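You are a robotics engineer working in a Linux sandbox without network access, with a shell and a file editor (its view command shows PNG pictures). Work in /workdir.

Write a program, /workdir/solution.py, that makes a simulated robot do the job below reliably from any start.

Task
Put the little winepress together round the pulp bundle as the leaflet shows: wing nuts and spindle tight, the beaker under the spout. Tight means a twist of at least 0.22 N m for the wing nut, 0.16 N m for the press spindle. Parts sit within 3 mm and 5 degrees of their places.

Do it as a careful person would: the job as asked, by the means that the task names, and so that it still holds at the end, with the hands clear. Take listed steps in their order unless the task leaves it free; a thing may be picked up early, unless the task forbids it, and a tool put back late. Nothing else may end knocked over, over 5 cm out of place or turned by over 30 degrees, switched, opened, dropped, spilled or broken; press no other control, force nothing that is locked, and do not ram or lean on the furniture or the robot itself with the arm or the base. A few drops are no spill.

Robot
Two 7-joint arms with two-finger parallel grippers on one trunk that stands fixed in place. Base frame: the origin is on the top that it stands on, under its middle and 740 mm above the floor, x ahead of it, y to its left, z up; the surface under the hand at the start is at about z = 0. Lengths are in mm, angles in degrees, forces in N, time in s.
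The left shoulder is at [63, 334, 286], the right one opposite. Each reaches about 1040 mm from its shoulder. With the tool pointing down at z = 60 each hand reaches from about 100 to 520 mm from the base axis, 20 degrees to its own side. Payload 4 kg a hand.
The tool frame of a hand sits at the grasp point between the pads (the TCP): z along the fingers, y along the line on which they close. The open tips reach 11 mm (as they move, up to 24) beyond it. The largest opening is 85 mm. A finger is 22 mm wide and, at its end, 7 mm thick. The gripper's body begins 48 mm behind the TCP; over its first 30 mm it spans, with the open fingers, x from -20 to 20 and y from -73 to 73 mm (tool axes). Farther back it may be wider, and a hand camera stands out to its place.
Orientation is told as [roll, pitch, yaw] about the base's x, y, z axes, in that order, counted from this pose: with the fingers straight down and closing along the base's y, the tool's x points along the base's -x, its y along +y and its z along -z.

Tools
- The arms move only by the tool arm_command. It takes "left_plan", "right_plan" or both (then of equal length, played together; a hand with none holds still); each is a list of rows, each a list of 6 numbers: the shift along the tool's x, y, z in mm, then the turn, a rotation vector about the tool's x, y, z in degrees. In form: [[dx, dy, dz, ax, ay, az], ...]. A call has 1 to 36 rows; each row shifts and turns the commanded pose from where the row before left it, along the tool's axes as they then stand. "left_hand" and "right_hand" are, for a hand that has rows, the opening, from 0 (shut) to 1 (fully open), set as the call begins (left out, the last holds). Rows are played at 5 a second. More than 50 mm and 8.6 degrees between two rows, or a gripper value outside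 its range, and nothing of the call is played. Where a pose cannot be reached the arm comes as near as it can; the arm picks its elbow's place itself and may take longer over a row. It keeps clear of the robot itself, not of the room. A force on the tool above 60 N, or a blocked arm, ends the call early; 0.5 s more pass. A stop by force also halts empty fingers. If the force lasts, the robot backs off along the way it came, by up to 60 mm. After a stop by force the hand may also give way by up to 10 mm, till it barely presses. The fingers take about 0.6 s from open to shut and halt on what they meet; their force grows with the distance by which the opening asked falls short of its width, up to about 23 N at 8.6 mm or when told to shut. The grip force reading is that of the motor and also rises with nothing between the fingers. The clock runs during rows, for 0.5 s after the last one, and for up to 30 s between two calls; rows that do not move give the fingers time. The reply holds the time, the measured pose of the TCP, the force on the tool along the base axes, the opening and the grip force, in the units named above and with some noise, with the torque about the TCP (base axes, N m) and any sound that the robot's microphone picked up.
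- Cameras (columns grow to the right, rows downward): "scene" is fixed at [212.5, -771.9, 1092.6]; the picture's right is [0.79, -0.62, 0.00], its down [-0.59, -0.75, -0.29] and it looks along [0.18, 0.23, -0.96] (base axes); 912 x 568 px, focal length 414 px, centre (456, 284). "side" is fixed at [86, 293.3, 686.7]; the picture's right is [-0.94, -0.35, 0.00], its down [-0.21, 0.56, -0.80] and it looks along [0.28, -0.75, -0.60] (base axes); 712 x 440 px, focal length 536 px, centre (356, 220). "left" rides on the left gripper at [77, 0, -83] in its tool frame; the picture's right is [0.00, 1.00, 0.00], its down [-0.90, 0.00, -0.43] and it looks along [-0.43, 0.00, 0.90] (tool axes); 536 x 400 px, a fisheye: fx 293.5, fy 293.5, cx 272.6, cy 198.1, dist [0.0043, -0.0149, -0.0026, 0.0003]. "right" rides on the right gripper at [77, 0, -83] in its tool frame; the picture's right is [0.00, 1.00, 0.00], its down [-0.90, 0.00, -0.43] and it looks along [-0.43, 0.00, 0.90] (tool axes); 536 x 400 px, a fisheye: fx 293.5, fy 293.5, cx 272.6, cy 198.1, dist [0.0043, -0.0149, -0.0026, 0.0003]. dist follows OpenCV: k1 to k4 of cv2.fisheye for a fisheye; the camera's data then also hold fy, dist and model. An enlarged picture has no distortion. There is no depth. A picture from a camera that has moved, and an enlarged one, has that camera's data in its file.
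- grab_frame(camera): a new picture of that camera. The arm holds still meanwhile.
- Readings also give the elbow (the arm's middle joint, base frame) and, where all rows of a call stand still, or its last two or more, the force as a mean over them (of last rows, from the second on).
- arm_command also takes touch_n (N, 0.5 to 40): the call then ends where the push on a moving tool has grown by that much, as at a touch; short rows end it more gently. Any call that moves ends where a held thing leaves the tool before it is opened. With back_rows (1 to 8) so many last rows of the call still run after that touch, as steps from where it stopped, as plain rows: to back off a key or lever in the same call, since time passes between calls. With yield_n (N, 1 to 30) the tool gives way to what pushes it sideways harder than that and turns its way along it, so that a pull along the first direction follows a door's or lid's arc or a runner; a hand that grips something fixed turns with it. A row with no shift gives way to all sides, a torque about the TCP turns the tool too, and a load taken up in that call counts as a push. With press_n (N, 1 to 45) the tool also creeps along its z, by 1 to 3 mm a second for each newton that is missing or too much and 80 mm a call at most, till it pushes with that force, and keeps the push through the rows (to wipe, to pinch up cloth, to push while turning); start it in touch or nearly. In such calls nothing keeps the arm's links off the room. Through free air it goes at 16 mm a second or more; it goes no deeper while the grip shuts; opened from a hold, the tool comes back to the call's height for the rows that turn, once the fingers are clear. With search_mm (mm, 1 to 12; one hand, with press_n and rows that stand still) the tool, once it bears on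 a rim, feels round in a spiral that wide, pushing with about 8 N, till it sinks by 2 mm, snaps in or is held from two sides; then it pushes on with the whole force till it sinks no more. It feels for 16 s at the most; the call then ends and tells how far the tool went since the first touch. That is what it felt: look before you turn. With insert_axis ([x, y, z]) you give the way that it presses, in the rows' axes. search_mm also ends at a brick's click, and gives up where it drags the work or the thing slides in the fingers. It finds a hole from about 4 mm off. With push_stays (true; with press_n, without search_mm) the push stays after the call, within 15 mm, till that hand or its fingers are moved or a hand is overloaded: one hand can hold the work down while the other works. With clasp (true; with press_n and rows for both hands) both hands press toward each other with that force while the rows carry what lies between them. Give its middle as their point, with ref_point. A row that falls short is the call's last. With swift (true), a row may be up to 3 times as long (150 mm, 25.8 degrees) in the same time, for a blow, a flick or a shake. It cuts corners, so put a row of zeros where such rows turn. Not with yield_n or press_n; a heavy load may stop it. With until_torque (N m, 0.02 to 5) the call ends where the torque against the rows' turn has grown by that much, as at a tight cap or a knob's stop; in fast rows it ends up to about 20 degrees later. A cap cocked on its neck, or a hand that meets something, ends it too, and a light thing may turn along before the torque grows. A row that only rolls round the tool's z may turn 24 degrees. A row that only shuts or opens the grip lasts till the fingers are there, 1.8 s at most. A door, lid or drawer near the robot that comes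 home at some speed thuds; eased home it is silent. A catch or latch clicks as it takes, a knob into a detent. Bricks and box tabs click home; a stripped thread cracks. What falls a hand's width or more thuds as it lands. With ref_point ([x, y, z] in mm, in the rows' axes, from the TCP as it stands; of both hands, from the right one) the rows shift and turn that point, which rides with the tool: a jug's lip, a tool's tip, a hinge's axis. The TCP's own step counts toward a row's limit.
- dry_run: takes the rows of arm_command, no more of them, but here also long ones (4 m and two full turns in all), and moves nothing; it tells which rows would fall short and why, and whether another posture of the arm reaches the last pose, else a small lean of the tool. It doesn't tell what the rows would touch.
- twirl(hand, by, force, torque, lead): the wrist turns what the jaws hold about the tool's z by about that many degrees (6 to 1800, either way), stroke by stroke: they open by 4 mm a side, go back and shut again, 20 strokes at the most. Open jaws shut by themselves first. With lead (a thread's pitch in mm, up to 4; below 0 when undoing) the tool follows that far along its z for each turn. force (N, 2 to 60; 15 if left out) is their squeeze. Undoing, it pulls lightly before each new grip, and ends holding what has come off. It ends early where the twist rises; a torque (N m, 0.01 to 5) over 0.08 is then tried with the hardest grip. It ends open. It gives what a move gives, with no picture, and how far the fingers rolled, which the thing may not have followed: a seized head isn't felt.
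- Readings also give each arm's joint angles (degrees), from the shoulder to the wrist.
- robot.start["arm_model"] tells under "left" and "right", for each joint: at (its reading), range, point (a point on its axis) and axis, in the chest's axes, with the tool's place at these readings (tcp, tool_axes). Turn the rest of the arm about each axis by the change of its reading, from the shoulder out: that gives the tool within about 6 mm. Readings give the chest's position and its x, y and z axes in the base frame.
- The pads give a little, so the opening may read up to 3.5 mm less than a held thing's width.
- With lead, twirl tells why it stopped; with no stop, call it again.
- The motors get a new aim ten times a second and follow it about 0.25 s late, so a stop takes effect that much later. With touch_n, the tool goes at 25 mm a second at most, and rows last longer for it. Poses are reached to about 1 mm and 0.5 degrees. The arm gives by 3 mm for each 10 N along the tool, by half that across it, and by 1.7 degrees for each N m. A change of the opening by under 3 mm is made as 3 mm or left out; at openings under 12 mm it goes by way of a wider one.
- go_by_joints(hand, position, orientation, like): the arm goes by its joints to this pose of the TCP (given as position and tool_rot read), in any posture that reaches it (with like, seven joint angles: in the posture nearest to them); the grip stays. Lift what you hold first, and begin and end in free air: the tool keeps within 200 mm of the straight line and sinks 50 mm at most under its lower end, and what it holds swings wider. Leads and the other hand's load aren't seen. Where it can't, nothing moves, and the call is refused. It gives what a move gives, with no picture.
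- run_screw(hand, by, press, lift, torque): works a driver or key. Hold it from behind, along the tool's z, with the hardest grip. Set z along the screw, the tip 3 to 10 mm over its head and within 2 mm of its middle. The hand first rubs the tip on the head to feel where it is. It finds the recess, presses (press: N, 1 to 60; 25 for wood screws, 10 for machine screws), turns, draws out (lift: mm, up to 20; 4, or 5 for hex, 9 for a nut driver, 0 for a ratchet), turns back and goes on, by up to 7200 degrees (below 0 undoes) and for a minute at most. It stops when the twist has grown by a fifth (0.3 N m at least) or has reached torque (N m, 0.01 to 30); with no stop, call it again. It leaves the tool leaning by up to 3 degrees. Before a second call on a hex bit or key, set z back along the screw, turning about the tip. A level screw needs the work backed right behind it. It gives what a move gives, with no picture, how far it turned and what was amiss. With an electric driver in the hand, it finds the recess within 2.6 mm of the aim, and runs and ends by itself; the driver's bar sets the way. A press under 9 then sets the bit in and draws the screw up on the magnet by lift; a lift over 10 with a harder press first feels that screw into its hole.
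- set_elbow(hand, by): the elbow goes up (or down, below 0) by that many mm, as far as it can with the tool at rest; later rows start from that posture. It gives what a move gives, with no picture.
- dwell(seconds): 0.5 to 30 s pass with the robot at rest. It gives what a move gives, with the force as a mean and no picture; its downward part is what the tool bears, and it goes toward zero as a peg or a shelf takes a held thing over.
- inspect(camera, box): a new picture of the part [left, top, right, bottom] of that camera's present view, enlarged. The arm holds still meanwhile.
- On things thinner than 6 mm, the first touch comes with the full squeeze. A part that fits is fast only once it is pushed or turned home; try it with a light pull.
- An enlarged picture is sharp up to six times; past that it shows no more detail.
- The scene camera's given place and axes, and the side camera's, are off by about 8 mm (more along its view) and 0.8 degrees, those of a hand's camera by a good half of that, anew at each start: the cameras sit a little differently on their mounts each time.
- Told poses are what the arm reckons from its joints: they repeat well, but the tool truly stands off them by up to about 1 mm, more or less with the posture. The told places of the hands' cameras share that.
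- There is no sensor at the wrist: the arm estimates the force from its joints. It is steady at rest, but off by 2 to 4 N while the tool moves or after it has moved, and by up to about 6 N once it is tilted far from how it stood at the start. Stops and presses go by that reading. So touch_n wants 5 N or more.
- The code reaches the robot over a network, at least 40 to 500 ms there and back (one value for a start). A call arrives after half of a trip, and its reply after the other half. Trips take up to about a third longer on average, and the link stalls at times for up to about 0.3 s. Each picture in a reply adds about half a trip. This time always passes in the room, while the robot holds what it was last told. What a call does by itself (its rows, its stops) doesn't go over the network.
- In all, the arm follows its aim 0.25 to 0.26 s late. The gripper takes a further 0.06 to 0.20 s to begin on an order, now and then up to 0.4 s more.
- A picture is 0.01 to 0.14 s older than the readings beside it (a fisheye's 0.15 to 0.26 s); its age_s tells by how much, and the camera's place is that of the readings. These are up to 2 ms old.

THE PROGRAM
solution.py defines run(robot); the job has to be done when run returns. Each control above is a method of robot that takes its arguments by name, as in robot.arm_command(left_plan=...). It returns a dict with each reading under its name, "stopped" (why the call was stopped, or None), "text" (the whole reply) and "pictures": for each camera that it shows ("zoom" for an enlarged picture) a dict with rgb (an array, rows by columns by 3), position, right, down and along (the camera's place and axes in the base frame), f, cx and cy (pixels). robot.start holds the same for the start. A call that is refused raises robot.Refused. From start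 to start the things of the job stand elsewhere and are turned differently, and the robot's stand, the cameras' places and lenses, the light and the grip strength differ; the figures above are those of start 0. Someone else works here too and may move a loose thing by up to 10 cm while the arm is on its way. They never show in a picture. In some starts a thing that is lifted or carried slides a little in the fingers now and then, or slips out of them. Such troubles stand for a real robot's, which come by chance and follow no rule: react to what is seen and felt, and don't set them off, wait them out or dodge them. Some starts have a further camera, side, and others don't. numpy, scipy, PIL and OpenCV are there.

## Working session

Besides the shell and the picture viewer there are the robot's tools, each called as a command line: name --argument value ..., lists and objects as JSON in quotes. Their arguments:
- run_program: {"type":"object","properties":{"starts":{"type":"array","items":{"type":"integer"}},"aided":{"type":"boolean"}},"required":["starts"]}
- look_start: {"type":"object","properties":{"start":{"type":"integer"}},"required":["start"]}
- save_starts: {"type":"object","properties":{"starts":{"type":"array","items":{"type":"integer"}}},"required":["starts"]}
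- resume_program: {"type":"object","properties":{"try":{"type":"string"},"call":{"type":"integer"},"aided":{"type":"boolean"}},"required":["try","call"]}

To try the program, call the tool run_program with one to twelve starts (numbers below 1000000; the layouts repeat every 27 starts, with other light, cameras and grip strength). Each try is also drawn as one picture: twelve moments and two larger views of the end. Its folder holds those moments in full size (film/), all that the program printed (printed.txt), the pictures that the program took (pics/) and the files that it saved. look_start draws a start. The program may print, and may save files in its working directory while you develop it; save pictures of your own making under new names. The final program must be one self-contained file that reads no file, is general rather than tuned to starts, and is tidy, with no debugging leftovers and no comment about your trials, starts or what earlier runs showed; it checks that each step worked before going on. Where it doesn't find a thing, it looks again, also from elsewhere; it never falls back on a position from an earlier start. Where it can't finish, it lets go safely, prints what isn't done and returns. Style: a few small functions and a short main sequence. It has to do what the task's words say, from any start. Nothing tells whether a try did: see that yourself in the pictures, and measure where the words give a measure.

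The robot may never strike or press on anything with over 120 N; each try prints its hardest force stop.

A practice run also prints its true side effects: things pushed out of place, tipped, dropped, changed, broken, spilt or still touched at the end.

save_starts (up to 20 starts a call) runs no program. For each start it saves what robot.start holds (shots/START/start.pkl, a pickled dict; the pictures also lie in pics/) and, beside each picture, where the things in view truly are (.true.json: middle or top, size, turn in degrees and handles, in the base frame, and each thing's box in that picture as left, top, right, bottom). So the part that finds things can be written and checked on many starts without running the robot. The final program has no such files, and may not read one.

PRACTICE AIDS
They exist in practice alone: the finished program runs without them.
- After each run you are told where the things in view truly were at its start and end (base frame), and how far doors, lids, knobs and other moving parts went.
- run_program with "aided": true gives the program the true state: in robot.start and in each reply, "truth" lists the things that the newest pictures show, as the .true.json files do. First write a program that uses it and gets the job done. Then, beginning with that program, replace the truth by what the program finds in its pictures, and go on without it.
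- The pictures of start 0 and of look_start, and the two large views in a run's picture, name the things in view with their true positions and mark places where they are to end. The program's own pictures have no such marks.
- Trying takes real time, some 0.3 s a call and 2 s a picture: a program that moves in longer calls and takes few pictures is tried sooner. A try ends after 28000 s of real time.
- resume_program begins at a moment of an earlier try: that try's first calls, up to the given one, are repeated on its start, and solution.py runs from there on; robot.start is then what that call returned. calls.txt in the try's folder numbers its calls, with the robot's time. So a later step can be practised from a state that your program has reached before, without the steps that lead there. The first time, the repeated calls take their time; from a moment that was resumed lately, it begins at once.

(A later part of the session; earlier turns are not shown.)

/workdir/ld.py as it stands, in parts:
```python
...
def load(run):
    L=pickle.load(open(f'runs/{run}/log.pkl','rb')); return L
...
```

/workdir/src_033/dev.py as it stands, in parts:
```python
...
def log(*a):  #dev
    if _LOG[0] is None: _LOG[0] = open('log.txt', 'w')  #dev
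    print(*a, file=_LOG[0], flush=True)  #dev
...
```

run_program --starts '[74,75,76,77,78,79,80,81,82,83]'

```text
start 74: the program crashed; ended at 1231 s after 725 calls; force stops 0; side effects: cc panel0 tipped; cc panel1 tipped; cc panel1 was pushed out of place; cc slots was pushed out of place; cc panel0 was pushed out of place; cc panel1 is still touched; picture: runs/034_start74/film.png
truly, at the start (base frame, mm): winepress base middle [376.0, -526.0, 101.0], turned -84.0 degrees; oak stave middle [166.0, -178.0, 52.0], turned -65.0 degrees; oak stave middle [188.0, -226.0, 52.0], turned -65.0 degrees; oak stave middle [210.0, -273.0, 52.0], turned -65.0 degrees; oak stave middle [210.0, -158.0, 52.0], turned -65.0 degrees; oak stave middle [232.0, -206.0, 52.0], turned -65.0 degrees; oak stave middle [253.0, -253.0, 52.0], turned -65.0 degrees; oak stave middle [254.0, -138.0, 52.0], turned -65.0 degrees; oak stave middle [275.0, -186.0, 52.0], turned -65.0 degrees; oak stave middle [297.0, -233.0, 52.0], turned -65.0 degrees; tied pulp bundle middle [303.0, -768.0, 33.0], turned 42.0 degrees; steel hoop middle [446.0, -210.0, 10.0], turned -161.0 degrees; wooden follower middle [169.0, -922.0, 22.0], turned -2.0 degrees; crossbeam middle [548.0, -736.0, 9.0], turned -6.0 degrees; juice beaker middle [124.0, -444.0, 19.0], turned -143.0 degrees; wing nut middle [526.0, -929.0, 10.0], turned 5.0 degrees
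truly, at the end (base frame, mm): winepress base middle [376.0, -526.0, 101.0], turned -84.0 degrees; oak stave middle [445.0, -481.0, 105.0], turned 136.0 degrees; oak stave middle [407.0, -464.0, 105.0], turned 176.0 degrees; oak stave middle [345.0, -509.0, 105.0], turned -104.0 degrees; oak stave middle [462.0, -517.0, 105.0], turned 96.0 degrees; oak stave middle [380.0, -577.0, 105.0], turned 156.0 degrees; oak stave middle [420.0, -580.0, 105.0], turned 16.0 degrees; oak stave middle [192.0, -159.0, 52.0], turned -23.0 degrees; oak stave middle [245.0, -170.0, 52.0], turned -23.0 degrees; oak stave middle [289.0, -200.0, 52.0], turned -23.0 degrees; tied pulp bundle middle [405.0, -523.0, 106.0], turned -38.0 degrees; steel hoop middle [448.0, -209.0, 10.0], turned -162.0 degrees; wooden follower middle [169.0, -922.0, 22.0], turned -2.0 degrees; crossbeam middle [548.0, -736.0, 9.0], turned -6.0 degrees; juice beaker middle [124.0, -444.0, 19.0], turned -143.0 degrees; wing nut middle [526.0, -929.0, 10.0], turned 5.0 degrees
Traceback (most recent call last):
  File "solution.py", line 1378, in install
    put(bench, grip.job, grip.seat)
    ~~~^^^^^^^^^^^^^^^^^^^^^^^^^^^^
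  File "solution.py", line 1297, in put
    bench.travel(aside @ raised(goal(), job.drop + job.rise) @ inv(bench.hold))
    ~~~~~~~~~~~~^^^^^^^^^^^^^^^^^^^^^^^^^^^^^^^^^^^^^^^^^^^^^^^^^^^^^^^^^^^^^^^
  File "solution.py", line 894, in travel
    raise Failed('the arm has no way there')
<run_path>.Failed: the arm has no way there

During handling of the above exception, another exception occurred:

Traceback (most recent call last):
  File "solution.py", line 1491, in run
    action(bench)
    ~~~~~~^^^^^^^
  File "solution.py", line 1395, in fit_all
    install(bench, part, Job(np.concatenate([spun(seat, every) for seat in free]), **way))
    ~~~~~~~^^^^^^^^^^^^^^^^^^^^^^^^^^^^^^^^^^^^^^^^^^^^^^^^^^^^^^^^^^^^^^^^^^^^^^^^^^^^^^^
  File "solution.py", line 1541, in install
    _install(bench, part, job); log('XDONE', part.kind.name, had, round(bench.hand.reply['time'] - t))
    ~~~~~~~~^^^^^^^^^^^^^^^^^^
  File "solution.py", line 1386, in install
    set_aside(bench)
    ~~~~~~~~~^^^^^^^
  File "solution.py", line 1321, in set_aside
    cost, seat = easiest_seat(bench, stop, bench.hold, bench.pinched, room)
                 ~~~~~~~~~~~~^^^^^^^^^^^^^^^^^^^^^^^^^^^^^^^^^^^^^^^^^^^^^^
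  File "solution.py", line 1124, in easiest_seat
    goals = raised(job.frame(bench) @ job.seats, job.drop)
                   ~~~~~~~~~~~~~~~~~^~~~~~~~~~~
ValueError: matmul: Input operand 1 has a mismatch in its core dimension 0, with gufunc signature (n?,k),(k,m?)->(n?,m?) (size 0 is different from 4)

start 75: the program ran to its end; ended at 951 s after 541 calls; force stops 0; side effects: none; picture: runs/034_start75/film.png
truly, at the start (base frame, mm): winepress base middle [344.0, -498.0, 101.0], turned -88.0 degrees; oak stave middle [169.0, -196.0, 52.0], turned -75.0 degrees; oak stave middle [182.0, -246.0, 52.0], turned -75.0 degrees; oak stave middle [196.0, -297.0, 52.0], turned -75.0 degrees; oak stave middle [215.0, -184.0, 52.0], turned -75.0 degrees; oak stave middle [228.0, -234.0, 52.0], turned -75.0 degrees; oak stave middle [242.0, -284.0, 52.0], turned -75.0 degrees; oak stave middle [261.0, -171.0, 52.0], turned -75.0 degrees; oak stave middle [275.0, -221.0, 52.0], turned -75.0 degrees; oak stave middle [288.0, -271.0, 52.0], turned -75.0 degrees; tied pulp bundle middle [104.0, -758.0, 28.0], turned -165.0 degrees; steel hoop middle [454.0, -253.0, 10.0], turned 11.0 degrees; wooden follower middle [135.0, -929.0, 22.0], turned 73.0 degrees; crossbeam middle [452.0, -835.0, 9.0], turned -83.0 degrees; juice beaker middle [114.0, -444.0, 19.0], turned 67.0 degrees; wing nut middle [160.0, -642.0, 10.0], turned 104.0 degrees
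truly, at the end (base frame, mm): winepress base middle [344.0, -498.0, 101.0], turned -88.0 degrees; oak stave middle [415.0, -457.0, 105.0], turned 132.0 degrees; oak stave middle [379.0, -438.0, 105.0], turned 172.0 degrees; oak stave middle [314.0, -479.0, 105.0], turned -108.0 degrees; oak stave middle [316.0, -519.0, 105.0], turned 112.0 degrees; oak stave middle [384.0, -555.0, 105.0], turned -168.0 degrees; oak stave middle [343.0, -550.0, 105.0], turned -28.0 degrees; oak stave middle [418.0, -533.0, 105.0], turned 52.0 degrees; oak stave middle [431.0, -495.0, 105.0], turned 92.0 degrees; oak stave middle [339.0, -447.0, 105.0], turned 32.0 degrees; tied pulp bundle middle [371.0, -497.0, 106.0], turned 137.0 degrees; steel hoop middle [371.0, -497.0, 146.0], turned -77.0 degrees; wooden follower middle [371.0, -498.0, 136.0], turned 90.0 degrees; crossbeam middle [371.0, -498.0, 181.0], turned -88.0 degrees; juice beaker middle [255.0, -502.0, 23.0], turned -7.0 degrees; wing nut middle [376.0, -622.0, 209.0], turned -42.0 degrees
The winepress is together.

start 76: the program ran to its end; ended at 2082 s after 1160 calls; force stops 1, the hardest at 60 N; side effects: none; picture: runs/034_start76/film.png
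truly, at the start (base frame, mm): winepress base middle [307.0, -520.0, 101.0], turned -92.0 degrees; oak stave middle [149.0, -178.0, 52.0], turned -94.0 degrees; oak stave middle [146.0, -230.0, 52.0], turned -94.0 degrees; oak stave middle [143.0, -282.0, 52.0], turned -94.0 degrees; oak stave middle [197.0, -181.0, 52.0], turned -94.0 degrees; oak stave middle [194.0, -233.0, 52.0], turned -94.0 degrees; oak stave middle [191.0, -285.0, 52.0], turned -94.0 degrees; oak stave middle [245.0, -184.0, 52.0], turned -94.0 degrees; oak stave middle [242.0, -236.0, 52.0], turned -94.0 degrees; oak stave middle [238.0, -288.0, 52.0], turned -94.0 degrees; tied pulp bundle middle [238.0, -748.0, 34.0], turned -77.0 degrees; steel hoop middle [393.0, -227.0, 10.0], turned -74.0 degrees; wooden follower middle [220.0, -910.0, 22.0], turned 52.0 degrees; crossbeam middle [463.0, -829.0, 9.0], turned -94.0 degrees; juice beaker middle [551.0, -634.0, 19.0], turned 18.0 degrees; wing nut middle [97.0, -645.0, 10.0], turned -2.0 degrees
truly, at the end (base frame, mm): winepress base middle [307.0, -520.0, 101.0], turned -92.0 degrees; oak stave middle [303.0, -570.0, 105.0], turned 148.0 degrees; oak stave middle [346.0, -462.0, 105.0], turned 168.0 degrees; oak stave middle [279.0, -499.0, 105.0], turned 68.0 degrees; oak stave middle [278.0, -539.0, 105.0], turned 108.0 degrees; oak stave middle [343.0, -579.0, 105.0], turned -172.0 degrees; oak stave middle [381.0, -484.0, 105.0], turned 128.0 degrees; oak stave middle [378.0, -560.0, 105.0], turned -132.0 degrees; oak stave middle [306.0, -468.0, 105.0], turned 28.0 degrees; oak stave middle [393.0, -523.0, 105.0], turned 88.0 degrees; tied pulp bundle middle [334.0, -521.0, 106.0], turned -177.0 degrees; steel hoop middle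 [336.0, -521.0, 146.0], turned -165.0 degrees; wooden follower middle [335.0, -520.0, 136.0], turned 73.0 degrees; crossbeam middle [477.0, -575.0, 9.0], turned -90.0 degrees; juice beaker middle [551.0, -634.0, 19.0], turned 18.0 degrees; wing nut middle [97.0, -645.0, 10.0], turned -2.0 degrees
Stopped: the beam cannot be gripped where it lies. Not done: crossbeam, wing nuts, spindle, beaker

start 77: the program ran to its end; ended at 4336 s after 2683 calls; force stops 0; side effects: cc panel0 tipped; cc board was pushed out of place; cc panel0 was pushed out of place; cc slots was pushed out of place; picture: runs/034_start77/film.png
truly, at the start (base frame, mm): winepress base middle [342.0, -486.0, 101.0], turned -91.0 degrees; oak stave middle [192.0, -192.0, 52.0], turned -83.0 degrees; oak stave middle [199.0, -243.0, 52.0], turned -83.0 degrees; oak stave middle [205.0, -295.0, 52.0], turned -83.0 degrees; oak stave middle [240.0, -185.0, 52.0], turned -83.0 degrees; oak stave middle [246.0, -237.0, 52.0], turned -83.0 degrees; oak stave middle [253.0, -288.0, 52.0], turned -83.0 degrees; oak stave middle [287.0, -179.0, 52.0], turned -83.0 degrees; oak stave middle [294.0, -231.0, 52.0], turned -83.0 degrees; oak stave middle [301.0, -282.0, 52.0], turned -83.0 degrees; tied pulp bundle middle [117.0, -679.0, 28.0], turned 148.0 degrees; steel hoop middle [420.0, -175.0, 10.0], turned -1.0 degrees; wooden follower middle [226.0, -909.0, 22.0], turned -120.0 degrees; crossbeam middle [467.0, -819.0, 9.0], turned -95.0 degrees; juice beaker middle [133.0, -519.0, 19.0], turned -9.0 degrees; wing nut middle [568.0, -678.0, 10.0], turned -103.0 degrees
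truly, at the end (base frame, mm): winepress base middle [303.0, -577.0, 101.0], turned -91.0 degrees; oak stave middle [274.0, -598.0, 105.0], turned 109.0 degrees; oak stave middle [242.0, -225.0, 66.0], turned -85.0 degrees; oak stave middle [272.0, -375.0, 5.0], turned -177.0 degrees; oak stave middle [249.0, -184.0, 52.0], turned -84.0 degrees; oak stave middle [255.0, -236.0, 52.0], turned -84.0 degrees; oak stave middle [275.0, -557.0, 105.0], turned 69.0 degrees; oak stave middle [342.0, -520.0, 105.0], turned 168.0 degrees; oak stave middle [299.0, -629.0, 105.0], turned -31.0 degrees; oak stave middle [376.0, -541.0, 105.0], turned -51.0 degrees; tied pulp bundle middle [178.0, -627.0, 29.0], turned 65.0 degrees; steel hoop middle [329.0, -578.0, 146.0], turned -61.0 degrees; wooden follower middle [329.0, -578.0, 100.0], turned 38.0 degrees; crossbeam middle [516.0, -809.0, 9.0], turned -82.0 degrees; juice beaker middle [133.0, -519.0, 19.0], turned -9.0 degrees; wing nut middle [568.0, -678.0, 10.0], turned -103.0 degrees
Stopped: the beam cannot be gripped where it lies. Not done: crossbeam, wing nuts, spindle, beaker

start 78: the program ran to its end; ended at 2033 s after 1208 calls; force stops 1, the hardest at 63 N; side effects: cc panel0 tipped; cc panel1 tipped; cc panel1 was pushed out of place; cc slots was pushed out of place; cc panel0 was pushed out of place; cc board was pushed out of place; picture: runs/034_start78/film.png
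truly, at the start (base frame, mm): winepress base middle [363.0, -410.0, 101.0], turned -90.0 degrees; oak stave middle [127.0, -90.0, 52.0], turned -94.0 degrees; oak stave middle [123.0, -142.0, 52.0], turned -94.0 degrees; oak stave middle [119.0, -194.0, 52.0], turned -94.0 degrees; oak stave middle [175.0, -93.0, 52.0], turned -94.0 degrees; oak stave middle [171.0, -145.0, 52.0], turned -94.0 degrees; oak stave middle [167.0, -197.0, 52.0], turned -94.0 degrees; oak stave middle [223.0, -97.0, 52.0], turned -94.0 degrees; oak stave middle [219.0, -149.0, 52.0], turned -94.0 degrees; oak stave middle [215.0, -201.0, 52.0], turned -94.0 degrees; tied pulp bundle middle [92.0, -629.0, 28.0], turned -46.0 degrees; steel hoop middle [418.0, -140.0, 10.0], turned -88.0 degrees; wooden follower middle [111.0, -775.0, 22.0], turned -174.0 degrees; crossbeam middle [554.0, -692.0, 9.0], turned 96.0 degrees; juice beaker middle [137.0, -461.0, 19.0], turned 28.0 degrees; wing nut middle [530.0, -414.0, 10.0], turned -154.0 degrees
truly, at the end (base frame, mm): winepress base middle [363.0, -410.0, 101.0], turned -90.0 degrees; oak stave middle [435.0, -449.0, 105.0], turned -130.0 degrees; oak stave middle [360.0, -462.0, 105.0], turned 150.0 degrees; oak stave middle [400.0, -351.0, 105.0], turned 170.0 degrees; oak stave middle [334.0, -390.0, 105.0], turned 70.0 degrees; oak stave middle [436.0, -372.0, 105.0], turned 130.0 degrees; oak stave middle [400.0, -469.0, 105.0], turned -170.0 degrees; oak stave middle [210.0, -90.0, 52.0], turned -90.0 degrees; oak stave middle [334.0, -431.0, 105.0], turned 110.0 degrees; oak stave middle [360.0, -359.0, 105.0], turned -150.0 degrees; tied pulp bundle middle [390.0, -410.0, 106.0], turned -75.0 degrees; steel hoop middle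 [391.0, -410.0, 146.0], turned 98.0 degrees; wooden follower middle [391.0, -411.0, 136.0], turned -159.0 degrees; crossbeam middle [391.0, -411.0, 181.0], turned 90.0 degrees; juice beaker middle [275.0, -410.0, 23.0], turned -68.0 degrees; wing nut middle [390.0, -535.0, 209.0], turned 149.0 degrees
The winepress is together.

start 79: the program ran to its end; ended at 2058 s after 1278 calls; force stops 0; side effects: none; picture: runs/034_start79/film.png
truly, at the start (base frame, mm): winepress base middle [380.0, -326.0, 101.0], turned 0.0 degrees; oak stave middle [89.0, -63.0, 52.0], turned -80.0 degrees; oak stave middle [99.0, -114.0, 52.0], turned -80.0 degrees; oak stave middle [108.0, -165.0, 52.0], turned -80.0 degrees; oak stave middle [137.0, -54.0, 52.0], turned -80.0 degrees; oak stave middle [146.0, -105.0, 52.0], turned -80.0 degrees; oak stave middle [155.0, -156.0, 52.0], turned -80.0 degrees; oak stave middle [184.0, -45.0, 52.0], turned -80.0 degrees; oak stave middle [193.0, -97.0, 52.0], turned -80.0 degrees; oak stave middle [202.0, -148.0, 52.0], turned -80.0 degrees; tied pulp bundle middle [196.0, -543.0, 34.0], turned -120.0 degrees; steel hoop middle [364.0, -26.0, 10.0], turned -74.0 degrees; wooden follower middle [257.0, -712.0, 22.0], turned 98.0 degrees; crossbeam middle [438.0, -622.0, 9.0], turned -90.0 degrees; juice beaker middle [542.0, -541.0, 19.0], turned 159.0 degrees; wing nut middle [136.0, -429.0, 10.0], turned -8.0 degrees
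truly, at the end (base frame, mm): winepress base middle [380.0, -326.0, 101.0], turned 0.0 degrees; oak stave middle [329.0, -329.0, 105.0], turned 120.0 degrees; oak stave middle [400.0, -355.0, 105.0], turned -160.0 degrees; oak stave middle [360.0, -355.0, 105.0], turned 160.0 degrees; oak stave middle [321.0, -288.0, 105.0], turned -100.0 degrees; oak stave middle [419.0, -253.0, 105.0], turned 140.0 degrees; oak stave middle [380.0, -239.0, 105.0], turned -179.0 degrees; oak stave middle [221.0, -56.0, 47.0], turned -81.0 degrees; oak stave middle [431.0, -328.0, 105.0], turned 60.0 degrees; oak stave middle [342.0, -253.0, 105.0], turned -140.0 degrees; tied pulp bundle middle [379.0, -299.0, 106.0], turned 38.0 degrees; steel hoop middle [348.0, -126.0, 10.0], turned 180.0 degrees; wooden follower middle [604.0, -494.0, 22.0], turned -169.0 degrees; crossbeam middle [410.0, -450.0, 12.0], turned -155.0 degrees; juice beaker middle [549.0, -552.0, 19.0], turned 150.0 degrees; wing nut middle [136.0, -429.0, 10.0], turned -8.0 degrees
Stopped: the beam is lost. Not done: crossbeam, wing nuts, spindle, beaker

start 80: the program ran to its end; ended at 4585 s after 2749 calls; force stops 0; side effects: none; picture: runs/034_start80/film.png
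truly, at the start (base frame, mm): winepress base middle [305.0, -86.0, 101.0], turned -1.0 degrees; oak stave middle [128.0, 205.0, 52.0], turned -79.0 degrees; oak stave middle [138.0, 154.0, 52.0], turned -79.0 degrees; oak stave middle [148.0, 103.0, 52.0], turned -79.0 degrees; oak stave middle [175.0, 214.0, 52.0], turned -79.0 degrees; oak stave middle [185.0, 163.0, 52.0], turned -79.0 degrees; oak stave middle [195.0, 112.0, 52.0], turned -79.0 degrees; oak stave middle [222.0, 223.0, 52.0], turned -79.0 degrees; oak stave middle [232.0, 172.0, 52.0], turned -79.0 degrees; oak stave middle [242.0, 121.0, 52.0], turned -79.0 degrees; tied pulp bundle middle [257.0, -313.0, 33.0], turned 98.0 degrees; steel hoop middle [407.0, 147.0, 10.0], turned -160.0 degrees; wooden follower middle [167.0, -510.0, 22.0], turned -66.0 degrees; crossbeam middle [635.0, -414.0, 9.0], turned -85.0 degrees; juice beaker middle [137.0, -255.0, 19.0], turned -20.0 degrees; wing nut middle [386.0, -299.0, 10.0], turned 103.0 degrees
truly, at the end (base frame, mm): winepress base middle [305.0, -86.0, 101.0], turned -1.0 degrees; oak stave middle [128.0, 205.0, 52.0], turned -79.0 degrees; oak stave middle [255.0, -87.0, 105.0], turned -61.0 degrees; oak stave middle [272.0, -290.0, 5.0], turned -174.0 degrees; oak stave middle [175.0, 214.0, 52.0], turned -79.0 degrees; oak stave middle [185.0, 163.0, 52.0], turned -79.0 degrees; oak stave middle [285.0, -113.0, 105.0], turned 159.0 degrees; oak stave middle [222.0, 223.0, 52.0], turned -79.0 degrees; oak stave middle [232.0, 172.0, 52.0], turned -79.0 degrees; oak stave middle [243.0, 122.0, 52.0], turned -79.0 degrees; tied pulp bundle middle [304.0, -61.0, 106.0], turned 119.0 degrees; steel hoop middle [305.0, -61.0, 120.0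], turned 56.0 degrees; wooden follower middle [59.0, -462.0, 22.0], turned -71.0 degrees; crossbeam middle [480.0, -236.0, 9.0], turned 1.0 degrees; juice beaker middle [137.0, -255.0, 19.0], turned -20.0 degrees; wing nut middle [387.0, -304.0, 9.0], turned 96.0 degrees
solution.py:963: UserWarning: Gimbal lock detected. Setting third angle to zero since it is not possible to uniquely determine all angles.
  X = self.find(name, chart, last)
Stopped: the base is not to be seen. Not done: crossbeam, wing nuts, spindle, beaker

start 81: the program ran to its end; ended at 1441 s after 955 calls; force stops 0; side effects: none; picture: runs/034_start81/film.png
truly, at the start (base frame, mm): winepress base middle [409.0, -510.0, 101.0], turned -87.0 degrees; oak stave middle [201.0, -160.0, 52.0], turned -98.0 degrees; oak stave middle [194.0, -212.0, 52.0], turned -98.0 degrees; oak stave middle [187.0, -264.0, 52.0], turned -98.0 degrees; oak stave middle [249.0, -167.0, 52.0], turned -98.0 degrees; oak stave middle [242.0, -218.0, 52.0], turned -98.0 degrees; oak stave middle [235.0, -270.0, 52.0], turned -98.0 degrees; oak stave middle [296.0, -173.0, 52.0], turned -98.0 degrees; oak stave middle [290.0, -225.0, 52.0], turned -98.0 degrees; oak stave middle [283.0, -276.0, 52.0], turned -98.0 degrees; tied pulp bundle middle [164.0, -692.0, 33.0], turned 40.0 degrees; steel hoop middle [440.0, -135.0, 10.0], turned -72.0 degrees; wooden follower middle [246.0, -850.0, 22.0], turned -82.0 degrees; crossbeam middle [555.0, -824.0, 9.0], turned -169.0 degrees; juice beaker middle [159.0, -390.0, 19.0], turned -33.0 degrees; wing nut middle [245.0, -508.0, 10.0], turned -59.0 degrees
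truly, at the end (base frame, mm): winepress base middle [405.0, -466.0, 101.0], turned -79.0 degrees; oak stave middle [380.0, -491.0, 105.0], turned 120.0 degrees; oak stave middle [469.0, -415.0, 105.0], turned 141.0 degrees; oak stave middle [431.0, -401.0, 105.0], turned -179.0 degrees; oak stave middle [393.0, -416.0, 105.0], turned -139.0 degrees; oak stave middle [412.0, -517.0, 105.0], turned 160.0 degrees; oak stave middle [453.0, -516.0, 105.0], turned -159.0 degrees; oak stave middle [490.0, -450.0, 105.0], turned 100.0 degrees; oak stave middle [510.0, -448.0, 5.0], turned 172.0 degrees; oak stave middle [441.0, -386.0, 82.0], turned 18.0 degrees; tied pulp bundle middle [432.0, -462.0, 106.0], turned -31.0 degrees; steel hoop middle [433.0, -460.0, 146.0], turned 102.0 degrees; wooden follower middle [432.0, -461.0, 136.0], turned 3.0 degrees; crossbeam middle [431.0, -460.0, 181.0], turned 101.0 degrees; juice beaker middle [318.0, -481.0, 23.0], turned -97.0 degrees; wing nut middle [408.0, -338.0, 209.0], turned 176.0 degrees
The winepress is together.

start 82: the program ran to its end; ended at 5049 s after 2738 calls; force stops 2, the hardest at 71 N; side effects: cc panel0 tipped; cc panel1 tipped; cc panel1 was pushed out of place; cc panel0 was pushed out of place; cc slots was pushed out of place; picture: runs/034_start82/film.png
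truly, at the start (base frame, mm): winepress base middle [377.0, -517.0, 101.0], turned -90.0 degrees; oak stave middle [227.0, -166.0, 52.0], turned -107.0 degrees; oak stave middle [213.0, -216.0, 52.0], turned -107.0 degrees; oak stave middle [198.0, -265.0, 52.0], turned -107.0 degrees; oak stave middle [273.0, -179.0, 52.0], turned -107.0 degrees; oak stave middle [259.0, -229.0, 52.0], turned -107.0 degrees; oak stave middle [244.0, -279.0, 52.0], turned -107.0 degrees; oak stave middle [319.0, -193.0, 52.0], turned -107.0 degrees; oak stave middle [305.0, -243.0, 52.0], turned -107.0 degrees; oak stave middle [290.0, -293.0, 52.0], turned -107.0 degrees; tied pulp bundle middle [344.0, -763.0, 34.0], turned -99.0 degrees; steel hoop middle [435.0, -245.0, 10.0], turned -90.0 degrees; wooden follower middle [80.0, -817.0, 22.0], turned -103.0 degrees; crossbeam middle [651.0, -713.0, 9.0], turned 141.0 degrees; juice beaker middle [133.0, -448.0, 19.0], turned -38.0 degrees; wing nut middle [192.0, -591.0, 10.0], turned -36.0 degrees
truly, at the end (base frame, mm): winepress base middle [377.0, -517.0, 101.0], turned -89.0 degrees; oak stave middle [268.0, -81.0, 5.0], turned 107.0 degrees; oak stave middle [414.0, -458.0, 105.0], turned -9.0 degrees; oak stave middle [449.0, -478.0, 105.0], turned -49.0 degrees; oak stave middle [227.0, -177.0, 52.0], turned -131.0 degrees; oak stave middle [358.0, -355.0, 47.0], turned -125.0 degrees; oak stave middle [462.0, -516.0, 105.0], turned -90.0 degrees; oak stave middle [263.0, -209.0, 52.0], turned -131.0 degrees; oak stave middle [374.0, -466.0, 105.0], turned 30.0 degrees; oak stave middle [195.0, -288.0, 52.0], turned -131.0 degrees; tied pulp bundle middle [407.0, -559.0, 106.0], turned -175.0 degrees; steel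 hoop middle [404.0, -513.0, 142.0], turned 149.0 degrees; wooden follower middle [137.0, -699.0, 22.0], turned -99.0 degrees; crossbeam middle [663.0, -675.0, 9.0], turned 171.0 degrees; juice beaker middle [132.0, -449.0, 19.0], turned -40.0 degrees; wing nut middle [192.0, -591.0, 10.0], turned -36.0 degrees
Stopped: the beam cannot be gripped where it lies. Not done: crossbeam, wing nuts, spindle, beaker

start 83: the program ran to its end; ended at 4763 s after 2532 calls; force stops 0; side effects: cc slots was pushed out of place; picture: runs/034_start83/film.png
truly, at the start (base frame, mm): winepress base middle [365.0, -503.0, 101.0], turned -95.0 degrees; oak stave middle [205.0, -161.0, 52.0], turned -123.0 degrees; oak stave middle [177.0, -205.0, 52.0], turned -123.0 degrees; oak stave middle [148.0, -249.0, 52.0], turned -123.0 degrees; oak stave middle [245.0, -187.0, 52.0], turned -123.0 degrees; oak stave middle [217.0, -231.0, 52.0], turned -123.0 degrees; oak stave middle [189.0, -275.0, 52.0], turned -123.0 degrees; oak stave middle [285.0, -213.0, 52.0], turned -123.0 degrees; oak stave middle [257.0, -257.0, 52.0], turned -123.0 degrees; oak stave middle [229.0, -301.0, 52.0], turned -123.0 degrees; tied pulp bundle middle [325.0, -754.0, 34.0], turned -85.0 degrees; steel hoop middle [452.0, -207.0, 10.0], turned -82.0 degrees; wooden follower middle [155.0, -909.0, 22.0], turned -158.0 degrees; crossbeam middle [445.0, -825.0, 9.0], turned -90.0 degrees; juice beaker middle [177.0, -491.0, 19.0], turned -62.0 degrees; wing nut middle [206.0, -711.0, 10.0], turned 136.0 degrees
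truly, at the end (base frame, mm): winepress base middle [365.0, -503.0, 101.0], turned -95.0 degrees; oak stave middle [165.0, -130.0, 52.0], turned -136.0 degrees; oak stave middle [358.0, -555.0, 105.0], turned 145.0 degrees; oak stave middle [408.0, -448.0, 105.0], turned 165.0 degrees; oak stave middle [335.0, -521.0, 105.0], turned 105.0 degrees; oak stave middle [338.0, -480.0, 105.0], turned 65.0 degrees; oak stave middle [498.0, -392.0, 5.0], turned -21.0 degrees; oak stave middle [231.0, -199.0, 52.0], turned -136.0 degrees; oak stave middle [397.0, -565.0, 105.0], turned -175.0 degrees; oak stave middle [440.0, -472.0, 105.0], turned 125.0 degrees; tied pulp bundle middle [392.0, -506.0, 106.0], turned -165.0 degrees; steel hoop middle [394.0, -506.0, 146.0], turned -30.0 degrees; wooden follower middle [295.0, -718.0, 28.0], turned 118.0 degrees; crossbeam middle [391.0, -507.0, 181.0], turned -95.0 degrees; juice beaker middle [180.0, -461.0, 24.0], turned -126.0 degrees; wing nut middle [254.0, -703.0, 9.0], turned 18.0 degrees
The winepress is together.
```

```bash
cd /workdir && cat > xd.py <<'EOF'
import glob,re,sys,pickle,numpy as np
def nums(s): return [float(x) for x in re.findall(r'-?\d+\.?\d*',s)]
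for d in sorted(glob.glob(f'runs/{sys.argv[1]}_start*')):
    if sys.argv[2:] and d.split('start')[1] not in sys.argv[2:]: continue
    B=pickle.load(open(d+'/state_survey.pkl','rb'))[0][0][1]; cur=[]; t=0; print(d[5:])
    for l in open(d+'/log.txt'):
        w=l.split()
        if w[:1]==['t']: t=float(w[1])
        if not w: continue
        if w[0]=='XDROP': p=nums(l); cur.append(f'DROP@{t:.0f} z{p[2]:.0f} d{np.hypot(p[0]-B[0,3],p[1]-B[1,3]):.0f}')
        elif w[0]=='found' and (cur or t>70): p=nums(l); cur.append(f'f({w[1][:3]} {p[0]:.0f},{p[1]:.0f} r{p[3]:.0f}/{p[4]:.0f})')
        elif w[0]=='TROUBLE': cur.append('<'+' '.join(w[3:])[:22]+'>')
        elif w[0]=='DRAG': cur.append('DRAG')
        elif w[0]=='grip' and w[2]=='stop' and w[3]!='inf': cur.append('stop')
        elif w[0] in('XDONE','XFAIL'):
            if cur and (len(cur)>1 or cur[0]!='stop'): print('  ',w[0][1:],w[1],f'@{t:.0f}',' '.join(cur)[:330])
            cur=[]
    if cur: print('   END',' '.join(cur)[:330])
EOF
python3 xd.py 034
```

```text
034_start74
   FAIL stave @624 DROP@291 z164 d61 f(sta 257,112 r-68/88) <has slipped out> <missed the stave> <missed the stave> <missed the stave> <missed the stave> <missed the stave> <missed the stave> <missed the stave> <has slid in the finger> f(sta 286,123 r89/1) stop <has no way there>
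   DONE stave @876 f(rac 274,-202 r-0/-0) <does not go into its p> <does not go into its p>
   FAIL stave @1098 f(rac 272,-201 r-0/-0) f(sta 215,125 r-90/88) stop stop <missed the stave> stop <missed the stave> stop <missed the stave> stop <missed the stave> stop <missed the stave> stop <missed the stave> stop <missed the stave> stop <missed the stave> stop <missed the stave> stop <missed the stave>
   END f(rac 272,-201 r-0/-0) f(sta 211,125 r-70/90) stop <missed the stave> stop <missed the stave> stop stop <has no way there>
034_start75
   DONE stave @307 DROP@233 z249 d30 f(sta 699,-582 r88/-0) <has slipped out>
   DONE nut @746 stop DROP@668 z120 d485 f(nut 217,-923 r0/0) <has slipped out>
   DONE spindle @898 stop DROP@775 z168 d455 f(spi 416,-1023 r89/7) <has slipped out> stop
034_start76
   DONE bundle @193 DROP@104 z228 d143 f(bun 23,-811 r-1/1) <has slipped out>
   DONE stave @807 DROP@498 z250 d159 f(sta 414,-188 r89/1) <has slipped out> stop stop <does not go into its p> stop
   FAIL hoop @1322 DROP@866 z256 d2 f(hoo 388,-600 r-0/-0) <has slipped out> f(hoo 380,-614 r0/0) f(hoo 378,-614 r0/0) f(hoo 380,-613 r0/-0) f(hoo 379,-612 r-0/0) DRAG <cannot be gripped wher> <is not to be seen> <is not to be seen> <is not to be seen> f(hoo 188,-384 r0/0) <row 24 (right hand): t> f(hoo 186,-385 r-0/0) <is lost> <is lost> <is lost
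   FAIL follower @1569 DROP@1348 z241 d1 <is not to be seen> <missed the follower> <missed the follower> <missed the follower> <missed the follower> <missed the follower> <missed the follower> <missed the follower> <missed the follower> <missed the follower>
   FAIL beam @2078 f(bea 466,-830 r-0/1) DRAG <cannot be gripped wher> f(bea 468,-771 r-0/1) DRAG <cannot be gripped wher> f(bea 469,-708 r-1/-0) DRAG <cannot be gripped wher> f(bea 470,-646 r-1/0) DRAG <cannot be gripped wher> f(bea 472,-582 r-1/0) DRAG <cannot be gripped wher> f(bea 474,-516 r-0/0) DRAG <cannot be gripped wher> f(bea 475,-580 r-
034_start77
   FAIL bundle @380 DROP@91 z107 d122 f(bun 157,-602 r-1/0) <has slipped out> f(bun 160,-602 r-4/-3) f(bun 161,-603 r-3/-3) f(bun 161,-602 r-2/-3) f(bun 155,-602 r-0/0) DRAG <cannot be gripped wher> f(bun 197,-616 r-1/-6) <missed the bundle> <missed the bundle> <missed the bundle> <missed the bundle> <missed the bundle> <missed the bundle> <missed 
   FAIL stave @846 <does not go into its p> f(sta 278,-343 r90/0) f(sta 276,-343 r89/-0) <lies out of reach> f(sta 277,-343 r90/0) <lies out of reach> f(sta 276,-344 r91/-0) <lies out of reach> f(sta 278,-344 r90/-0) <lies out of reach> f(sta 276,-344 r91/-0) <lies out of reach> f(sta 277,-343 r91/-0) <lies out of reach> f(sta 277,-343 r91/-0) <li
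   FAIL stave @1294 DROP@880 z120 d277 f(sta 257,110 r-96/87) <has slipped out> <missed the stave> <is not held as it shou> f(sta 286,143 r90/1) f(sta 268,130 r-97/87) <missed the stave> f(sta 242,183 r91/-1) <cannot be gripped wher> <missed the stave> <missed the stave> f(sta 261,182 r91/-0) <missed the stave> <missed the stave> <missed the stave>
   DONE stave @1480 f(bas 356,-642 r0/0) <does not show where it> <does not go into its p>
   DONE stave @1571 f(bas 362,-548 r0/0) <does not show where it>
   FAIL stave @1854 f(rac 252,-238 r0/-0) f(sta 220,102 r-122/88) <missed the stave> <missed the stave> f(sta 208,106 r-78/88) f(sta 208,111 r-70/88) <missed the stave> <missed the stave> <missed the stave> <missed the stave> <missed the stave> <missed the stave> <missed the stave> <missed the stave>
   FAIL stave @2139 f(rac 251,-238 r0/-0) f(sta 239,138 r89/1) <missed the stave> <missed the stave> <missed the stave> <missed the stave> <missed the stave> <missed the stave> stop f(sta 250,-18 r-79/87) <missed the stave> <missed the stave> <missed the stave> f(sta 245,9 r163/88) <cannot be gripped wher>
   FAIL stave @2680 DROP@2200 z163 d138 f(sta 248,-11 r-101/87) <has slipped out> f(sta 248,-11 r-121/87) DRAG <cannot be gripped wher> f(sta 248,-13 r-106/87) DRAG <cannot be gripped wher> f(sta 248,-12 r-110/86) DRAG <cannot be gripped wher> f(sta 249,-14 r161/89) DRAG <cannot be gripped wher> f(sta 248,-10 r-102/88) DRAG <cannot be gripped wher>
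   DONE stave @3107 <does not go into its p> <does not go into its p> <does not go into its p> <does not go into its p> <does not go into its p>
   FAIL hoop @3412 DROP@3125 z194 d80 f(hoo 229,-802 r-0/0) <has slipped out> f(hoo 232,-800 r-0/0) f(hoo 228,-802 r-0/0) f(hoo 226,-802 r-0/-0) f(hoo 228,-803 r-0/-0) DRAG <cannot be gripped wher> f(hoo 232,-801 r-0/-0) f(hoo 226,-801 r-0/-0) f(hoo 227,-801 r-0/-0) f(hoo 225,-804 r-0/-0) DRAG <cannot be gripped wher> f(hoo 226,-802 r-0/-0) <is lo
   FAIL follower @3966 DROP@3431 z182 d79 <is not to be seen> <is not to be seen> <is not to be seen> <is not to be seen> <is not to be seen> <is not to be seen> <is not to be seen> <is not to be seen> <is not to be seen> <is not to be seen>
   FAIL beam @4332 f(bea 469,-824 r-0/1) DRAG <cannot be gripped wher> f(bea 518,-778 r-0/1) DRAG <cannot be gripped wher> f(bea 493,-840 r-0/1) DRAG <cannot be gripped wher> f(bea 559,-864 r-0/1) <cannot be gripped wher> f(bea 558,-863 r-0/1) DRAG <cannot be gripped wher> f(bea 527,-838 r-1/1) <cannot be gripped wher> f(bea 528,-837 r-0/1) DRAG <
034_start78
   FAIL stave @860 DROP@335 z164 d59 f(sta 286,210 r166/89) <has slipped out> <does not go into its p> f(sta 262,249 r-7/88) stop <missed the stave> stop f(sta 261,246 r-118/89) stop f(sta 354,340 r6/89) f(sta 354,338 r27/88) DRAG <cannot be gripped wher> f(sta 267,255 r91/1) stop stop <missed the stave> stop <missed the stave> stop <missed the st
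   DONE stave @1135 <does not go into its p> <does not go into its p> <does not go into its p>
   FAIL stave @1428 f(rac 170,-143 r0/-0) f(rac 170,-144 r0/-0) f(sta 251,144 r-127/86) f(sta 251,142 r-133/86) DRAG <cannot be gripped wher> f(sta 251,143 r-138/89) <missed the stave> <missed the stave> <missed the stave> <missed the stave> <missed the stave> <missed the stave> <missed the stave> <missed the stave> <missed the stave>
   DONE hoop @1518 DROP@1440 z13 d271 f(hoo 421,-139 r0/0) <has slipped out>
   DONE nut @1662 stop DROP@1606 z138 d467 f(nut 162,-771 r-0/0) <has slipped out>
   DONE spindle @1760 DROP@1739 z18 d341
   DONE beaker @2029 DROP@1777 z75 d141 f(bea 198,-422 r87/0) <has slipped out> f(bea 195,-422 r87/0) f(bea 195,-422 r87/0) DRAG <cannot be gripped wher> f(bea 195,-422 r87/0) f(bea 193,-421 r88/0) DRAG <cannot be gripped wher> f(bea 235,-428 r-0/-0)
034_start79
   DONE bundle @152 DROP@94 z86 d250 f(bun 256,-515 r-3/6) <has slipped out>
   FAIL stave @947 DROP@439 z188 d290 f(sta 289,307 r-146/88) <has slipped out> f(sta 262,306 r63/88) <cannot be gripped wher> f(sta 263,307 r64/88) DRAG <cannot be gripped wher> stop f(sta 274,238 r129/89) stop <missed the stave> stop <missed the stave> stop <missed the stave> stop <missed the stave> f(sta 274,168 r51/89) f(sta 274,166 r15/89) DR
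   FAIL hoop @1240 DROP@968 z196 d96 f(hoo 385,-106 r-1/-0) <has slipped out> <missed the hoop> f(hoo 380,-112 r-0/0) f(hoo 381,-111 r-0/-0) <missed the hoop> <missed the hoop> <missed the hoop> <missed the hoop> <missed the hoop> <missed the hoop> f(hoo 359,-123 r-0/-0) <missed the hoop> <missed the hoop>
   FAIL follower @1691 DROP@1263 z181 d103 f(fol 450,-432 r0/0) <has slipped out> f(fol 451,-432 r0/-0) f(fol 450,-432 r0/0) f(fol 450,-432 r0/0) f(fol 451,-432 r0/0) DRAG <cannot be gripped wher> f(fol 527,-478 r0/-0) f(fol 531,-471 r0/-0) f(fol 528,-479 r-0/-0) f(fol 528,-480 r-0/-0) DRAG <cannot be gripped wher> f(fol 560,-446 r0/0) <missed the fol
   FAIL beam @2046 DROP@1710 z210 d141 f(bea 472,-464 r-0/0) <has slipped out> f(bea 473,-464 r-0/0) f(bea 474,-462 r-0/0) f(bea 474,-463 r-0/0) f(bea 476,-462 r-0/1) DRAG <cannot be gripped wher> f(bea 482,-409 r2/-0) DRAG <cannot be gripped wher> f(bea 425,-435 r-0/1) DRAG <cannot be gripped wher> f(bea 411,-452 r2/-0) f(bea 411,-452 r2/-0) DRAG
034_start80
   FAIL bundle @317 DROP@94 z128 d1 <is not to be seen> <is not to be seen> <missed the bundle> <missed the bundle> <missed the bundle> <missed the bundle> <missed the bundle> <missed the bundle> <missed the bundle> <missed the bundle>
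   FAIL stave @812 DROP@336 z190 d37 f(sta 162,277 r-175/90) <has slipped out> f(sta 116,184 r-107/89) <cannot be gripped wher> f(sta 132,174 r177/90) <cannot be gripped wher> f(sta 162,278 r173/90) <cannot be gripped wher> f(sta 157,334 r-6/90) <cannot be gripped wher> f(sta 162,275 r-176/90) <cannot be gripped wher> f(sta 100,214 r-34/89) <canno
   FAIL stave @1294 DROP@865 z190 d189 f(sta 243,-209 r91/-0) <has slipped out> f(sta 242,-206 r89/-0) DRAG <cannot be gripped wher> f(sta 266,-307 r90/-0) <cannot be gripped wher> f(sta 265,-307 r90/-0) DRAG <cannot be gripped wher> f(sta 269,-307 r90/0) <cannot be gripped wher> f(sta 266,-306 r89/1) DRAG <cannot be gripped wher> f(sta 275,-310 r8
   FAIL stave @1686 f(sta 187,163 r-0/-1) <cannot be gripped wher> f(sta 187,164 r-1/-0) <cannot be gripped wher> f(sta 246,-215 r89/-1) <cannot be gripped wher> f(sta 264,-307 r90/-1) DRAG <cannot be gripped wher> f(sta 252,-218 r91/-1) <cannot be gripped wher> f(sta 254,-218 r91/0) DRAG <cannot be gripped wher> f(sta 258,-217 r91/1) <cannot be gr
   FAIL stave @1971 f(sta 232,170 r1/-0) <cannot be gripped wher> f(sta 233,169 r1/0) <cannot be gripped wher> f(sta 232,171 r1/0) <cannot be gripped wher> f(sta 233,171 r1/-0) <cannot be gripped wher> f(sta 232,171 r1/0) <cannot be gripped wher> f(sta 233,172 r1/0) <cannot be gripped wher> f(sta 233,171 r0/-0) <cannot be gripped wher> f(sta 267,-2
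   FAIL stave @2258 f(sta 128,204 r1/-0) <cannot be gripped wher> f(sta 129,206 r0/0) <cannot be gripped wher> f(sta 129,204 r0/0) <cannot be gripped wher> f(sta 130,204 r-0/0) <cannot be gripped wher> f(sta 130,205 r-0/-0) <cannot be gripped wher> f(sta 128,205 r0/-0) <cannot be gripped wher> f(sta 130,204 r0/-0) <cannot be gripped wher> f(sta 128
   FAIL stave @2539 f(sta 170,207 r0/1) <cannot be gripped wher> f(sta 181,216 r0/-0) <cannot be gripped wher> f(sta 172,210 r-1/-0) <cannot be gripped wher> f(sta 180,214 r-2/-1) <cannot be gripped wher> f(sta 170,207 r0/1) <cannot be gripped wher> f(sta 173,209 r-1/0) <cannot be gripped wher> f(sta 127,172 r173/90) <cannot be gripped wher> f(sta 
   FAIL stave @2825 f(sta 171,207 r-0/1) <cannot be gripped wher> f(sta 174,210 r-1/-0) <cannot be gripped wher> f(sta 180,215 r1/0) <cannot be gripped wher> f(sta 177,214 r-2/-1) <cannot be gripped wher> f(sta 175,212 r-0/0) <cannot be gripped wher> f(sta 176,212 r-1/-0) <cannot be gripped wher> f(sta 181,216 r1/-0) <cannot be gripped wher> f(sta 
   FAIL hoop @3178 DROP@2858 z255 d156 f(hoo 431,203 r0/-0) <has slipped out> <sits badly> <sits badly> f(hoo 261,-403 r0/-0) f(hoo 262,-401 r0/-0) f(hoo 262,-402 r0/-0) f(hoo 262,-403 r0/-0) DRAG <cannot be gripped wher> f(hoo 262,-401 r0/0) f(hoo 263,-400 r-0/0) f(hoo 262,-402 r0/-0) f(hoo 262,-402 r0/-0) DRAG <cannot be gripped wher> f(hoo 264,
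   FAIL follower @3839 f(fol 166,-512 r-0/-0) DRAG <cannot be gripped wher> f(fol 122,-465 r-0/-0) DRAG <cannot be gripped wher> f(fol 58,-465 r0/-0) DRAG <cannot be gripped wher> f(fol 58,-464 r-0/-0) DRAG <cannot be gripped wher> f(fol 58,-464 r-0/-0) DRAG <cannot be gripped wher> f(fol 58,-464 r-0/-0) DRAG <cannot be gripped wher> f(fol 58,-464 r0/
   FAIL beam @4582 DROP@3861 z262 d283 f(bea 536,-256 r-0/-0) <has slipped out> f(bea 536,-257 r-0/-0) DRAG <cannot be gripped wher> <is not to be seen> <is not to be seen> <row 5 (right hand): th> f(bea 479,-232 r-0/-0) <is not to be seen> <is not to be seen> <is not to be seen> <is not to be seen> <is not to be seen>
034_start81
   DONE stave @195 f(bas 431,-464 r0/-1) <does not show where it>
   FAIL stave @554 DROP@355 z157 d128 f(sta 288,111 r98/88) <has slipped out> <missed the stave> <missed the stave> <missed the stave> <missed the stave> <missed the stave> <missed the stave> <missed the stave> <missed the stave> <missed the stave>
   FAIL stave @773 DROP@609 z249 d115 f(sta 266,98 r-107/88) <has slipped out> <missed the stave> <missed the stave> <missed the stave> <missed the stave> <missed the stave> <missed the stave> <missed the stave> <missed the stave> <missed the stave>
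   DONE hoop @888 <missed the hoop> f(hoo 475,-60 r-0/-0)
   DONE follower @1215 DROP@910 z242 d123 f(fol 420,-634 r-0/-0) <has slipped out> f(fol 419,-636 r-0/0) f(fol 422,-635 r0/0) f(fol 421,-634 r-0/0) f(fol 420,-636 r-0/0) DRAG <cannot be gripped wher> f(fol 427,-626 r-0/0) f(fol 426,-625 r-0/-0) f(fol 428,-625 r0/0) f(fol 427,-624 r0/-0) DRAG <cannot be gripped wher>
   DONE beaker @1436 DROP@1415 z4 d304
034_start82
   FAIL bundle @378 DROP@96 z227 d43 <is not to be seen> <is not to be seen> <missed the bundle> <is not to be seen> <missed the bundle> <missed the bundle> <missed the bundle> <missed the bundle> <missed the bundle> <missed the bundle>
   DONE stave @616 <does not go into its p> <does not go into its p> <missed the stave>
   FAIL stave @1178 f(rac 262,-228 r0/0) f(sta 214,-214 r-4/1) f(sta 214,-212 r-3/0) <cannot be gripped wher> DROP@764 z75 d359 f(sta 206,-212 r1/1) <has slipped out> f(rac 262,-228 r0/0) f(sta 219,-212 r-0/2) f(sta 209,-213 r-1/4) <cannot be gripped wher> stop f(rac 261,-228 r0/0) f(sta 218,-213 r-0/2) f(sta 218,-213 r0/2) <cannot be gripped wher>
   FAIL stave @1670 DROP@1200 z245 d171 f(sta 208,-212 r0/3) <has slipped out> stop f(rac 261,-228 r0/0) f(sta 240,187 r-96/88) stop stop f(sta 241,188 r-40/89) <cannot be gripped wher> stop stop stop <missed the stave> stop <missed the stave> stop <missed the stave> stop stop <row 29 (right hand): t> f(sta 288,101 r140/89) stop f(sta 217,207 r90/0
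   DONE stave @1760 f(rac 255,-224 r0/0) f(sta 201,-210 r-2/2)
   FAIL stave @2316 stop f(rac 254,-224 r0/0) f(sta 232,187 r-150/89) f(sta 231,187 r-146/89) DRAG <cannot be gripped wher> f(sta 231,186 r-135/88) DRAG <cannot be gripped wher> f(sta 231,187 r-157/88) DRAG <cannot be gripped wher> f(sta 232,186 r-132/88) DRAG <cannot be gripped wher> f(sta 232,187 r-124/88) DRAG <cannot be gripped wher> f(sta 232,
   DONE stave @2854 stop f(rac 254,-225 r0/0) f(sta 295,-238 r-3/0) f(sta 296,-239 r-3/0) <cannot be gripped wher> stop <does not go into its p> stop <does not go into its p> stop <does not go into its p> stop f(rac 242,-218 r0/0) stop <has no way there>
   FAIL stave @3268 f(sta 170,-176 r-89/88) <cannot be gripped wher> f(sta 170,-176 r-102/88) DRAG <cannot be gripped wher> f(sta 175,-116 r-155/88) DRAG <cannot be gripped wher> f(sta 147,-164 r-69/88) DRAG <cannot be gripped wher> f(sta 82,-170 r-110/88) DRAG <cannot be gripped wher> f(sta 116,-167 r-107/88) <cannot be gripped wher> f(sta 115,-16
   FAIL stave @3657 f(sta 152,-196 r94/89) <cannot be gripped wher> f(sta 151,-198 r152/90) DRAG <cannot be gripped wher> f(sta 181,-145 r156/87) <cannot be gripped wher> f(sta 180,-144 r147/87) DRAG <cannot be gripped wher> f(sta 137,-109 r90/-0) <cannot be gripped wher> f(sta 138,-108 r90/0) DRAG <cannot be gripped wher> f(sta 162,-102 r91/0) <ca
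   FAIL hoop @3946 DROP@3670 z21 d274 f(hoo 437,-242 r0/0) <has slipped out> <sits badly> <sits badly> <sits badly> <sits badly> <sits badly> <sits badly> <sits badly> <sits badly> <sits badly>
   FAIL follower @4653 f(fol 79,-817 r0/-0) DRAG <cannot be gripped wher> f(fol 106,-755 r0/-0) DRAG <cannot be gripped wher> f(fol 106,-823 r0/-0) DRAG <cannot be gripped wher> f(fol 106,-758 r0/-0) DRAG <cannot be gripped wher> f(fol 107,-826 r0/-0) DRAG <cannot be gripped wher> f(fol 108,-758 r0/-0) DRAG <cannot be gripped wher> f(fol 108,-826 r0/0
   FAIL beam @5040 f(bea 652,-714 r-0/-1) DRAG <cannot be gripped wher> f(bea 630,-657 r-1/0) DRAG <cannot be gripped wher> f(bea 657,-718 r-0/-1) DRAG <cannot be gripped wher> f(bea 614,-675 r-0/-0) DRAG <cannot be gripped wher> f(bea 676,-650 r-0/0) DRAG <cannot be gripped wher> f(bea 650,-707 r1/-0) DRAG <cannot be gripped wher> f(bea 653,-644 
034_start83
   FAIL stave @512 DROP@185 z146 d306 f(sta 290,111 r94/88) <has slipped out> f(sta 244,171 r-134/89) <cannot be gripped wher> <missed the stave> <missed the stave> <missed the stave> <missed the stave> <missed the stave> <missed the stave> f(sta 236,160 r175/89) <missed the stave> <missed the stave>
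   DONE stave @864 DROP@603 z118 d295 f(sta 322,-109 r89/0) <has slipped out> stop <does not go into its p> <has no way there>
   DONE stave @1069 DROP@885 z189 d282 f(sta 218,-366 r91/0) <has slipped out> stop stop <does not go into its p>
   FAIL stave @1886 f(rac 174,-212 r-0/0) f(rac 174,-212 r-0/0) f(sta 264,146 r10/90) <missed the stave> <missed the stave> stop f(sta 263,146 r29/90) stop <missed the stave> f(sta 261,158 r155/90) DRAG <has no way there> stop f(sta 169,192 r-96/89) stop <missed the stave> stop f(sta 328,153 r78/90) stop f(sta 301,171 r62/89) stop f(sta 209,208 r-1
   FAIL stave @2235 f(rac 175,-212 r-0/0) f(sta 210,-174 r-4/0) stop f(sta 133,-247 r-4/2) DROP@2014 z191 d100 f(sta 491,-442 r-70/88) <has slipped out> stop <missed the stave> stop <missed the stave> stop <missed the stave> <missed the stave> <missed the stave> <missed the stave> stop <missed the stave> stop <missed the stave> stop <missed the sta
   DONE stave @2574 f(rac 168,-206 r0/0) f(rac 168,-206 r-0/0) f(sta 173,-137 r-2/-2) f(rac 168,-206 r0/0) f(sta 173,-141 r-4/-1) f(sta 176,-135 r-1/-3) <cannot be gripped wher> f(rac 168,-206 r-0/0) f(rac 168,-206 r-0/0) f(sta 174,-136 r-2/-2) f(sta 203,-170 r-4/1) <cannot be gripped wher>
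   FAIL follower @3075 DROP@2631 z241 d167 f(fol 360,-699 r1/-0) <has slipped out> f(fol 360,-699 r0/-0) f(fol 360,-699 r0/-0) f(fol 360,-699 r0/0) f(fol 360,-699 r0/-0) DRAG <cannot be gripped wher> f(fol 290,-725 r-0/-0) f(fol 290,-724 r0/-0) f(fol 294,-719 r-0/-0) f(fol 295,-719 r-0/-1) DRAG <cannot be gripped wher> f(fol 295,-721 r-0/-0) <missed t
   FAIL nut @3758 stop DROP@3130 z141 d289 <is not to be seen> stop <is not to be seen> stop <is not to be seen> stop <is not to be seen> stop <is not to be seen> stop <is not to be seen> stop <is not to be seen> stop <is not to be seen> stop <is not to be seen> stop <is not to be seen>
   DONE nut @3933 stop DROP@3787 z25 d309 f(nut 641,-721 r90/13) <has slipped out> stop stop
   DONE spindle @4030 stop DROP@3957 z54 d407 f(spi 130,-640 r90/-11) <has slipped out>
   FAIL beaker @4760 DROP@4051 z66 d168 f(bea 376,-702 r87/-0) <has slipped out> stop f(bea 369,-703 r87/0) f(bea 411,-629 r87/0) <cannot be gripped wher> f(bea 375,-703 r87/0) <cannot be gripped wher> stop f(bea 374,-703 r87/-0) stop f(bea 371,-700 r88/-0) stop f(bea 422,-687 r88/-0) f(bea 373,-705 r88/0) <cannot be gripped wher> stop f(bea 368,-70
```

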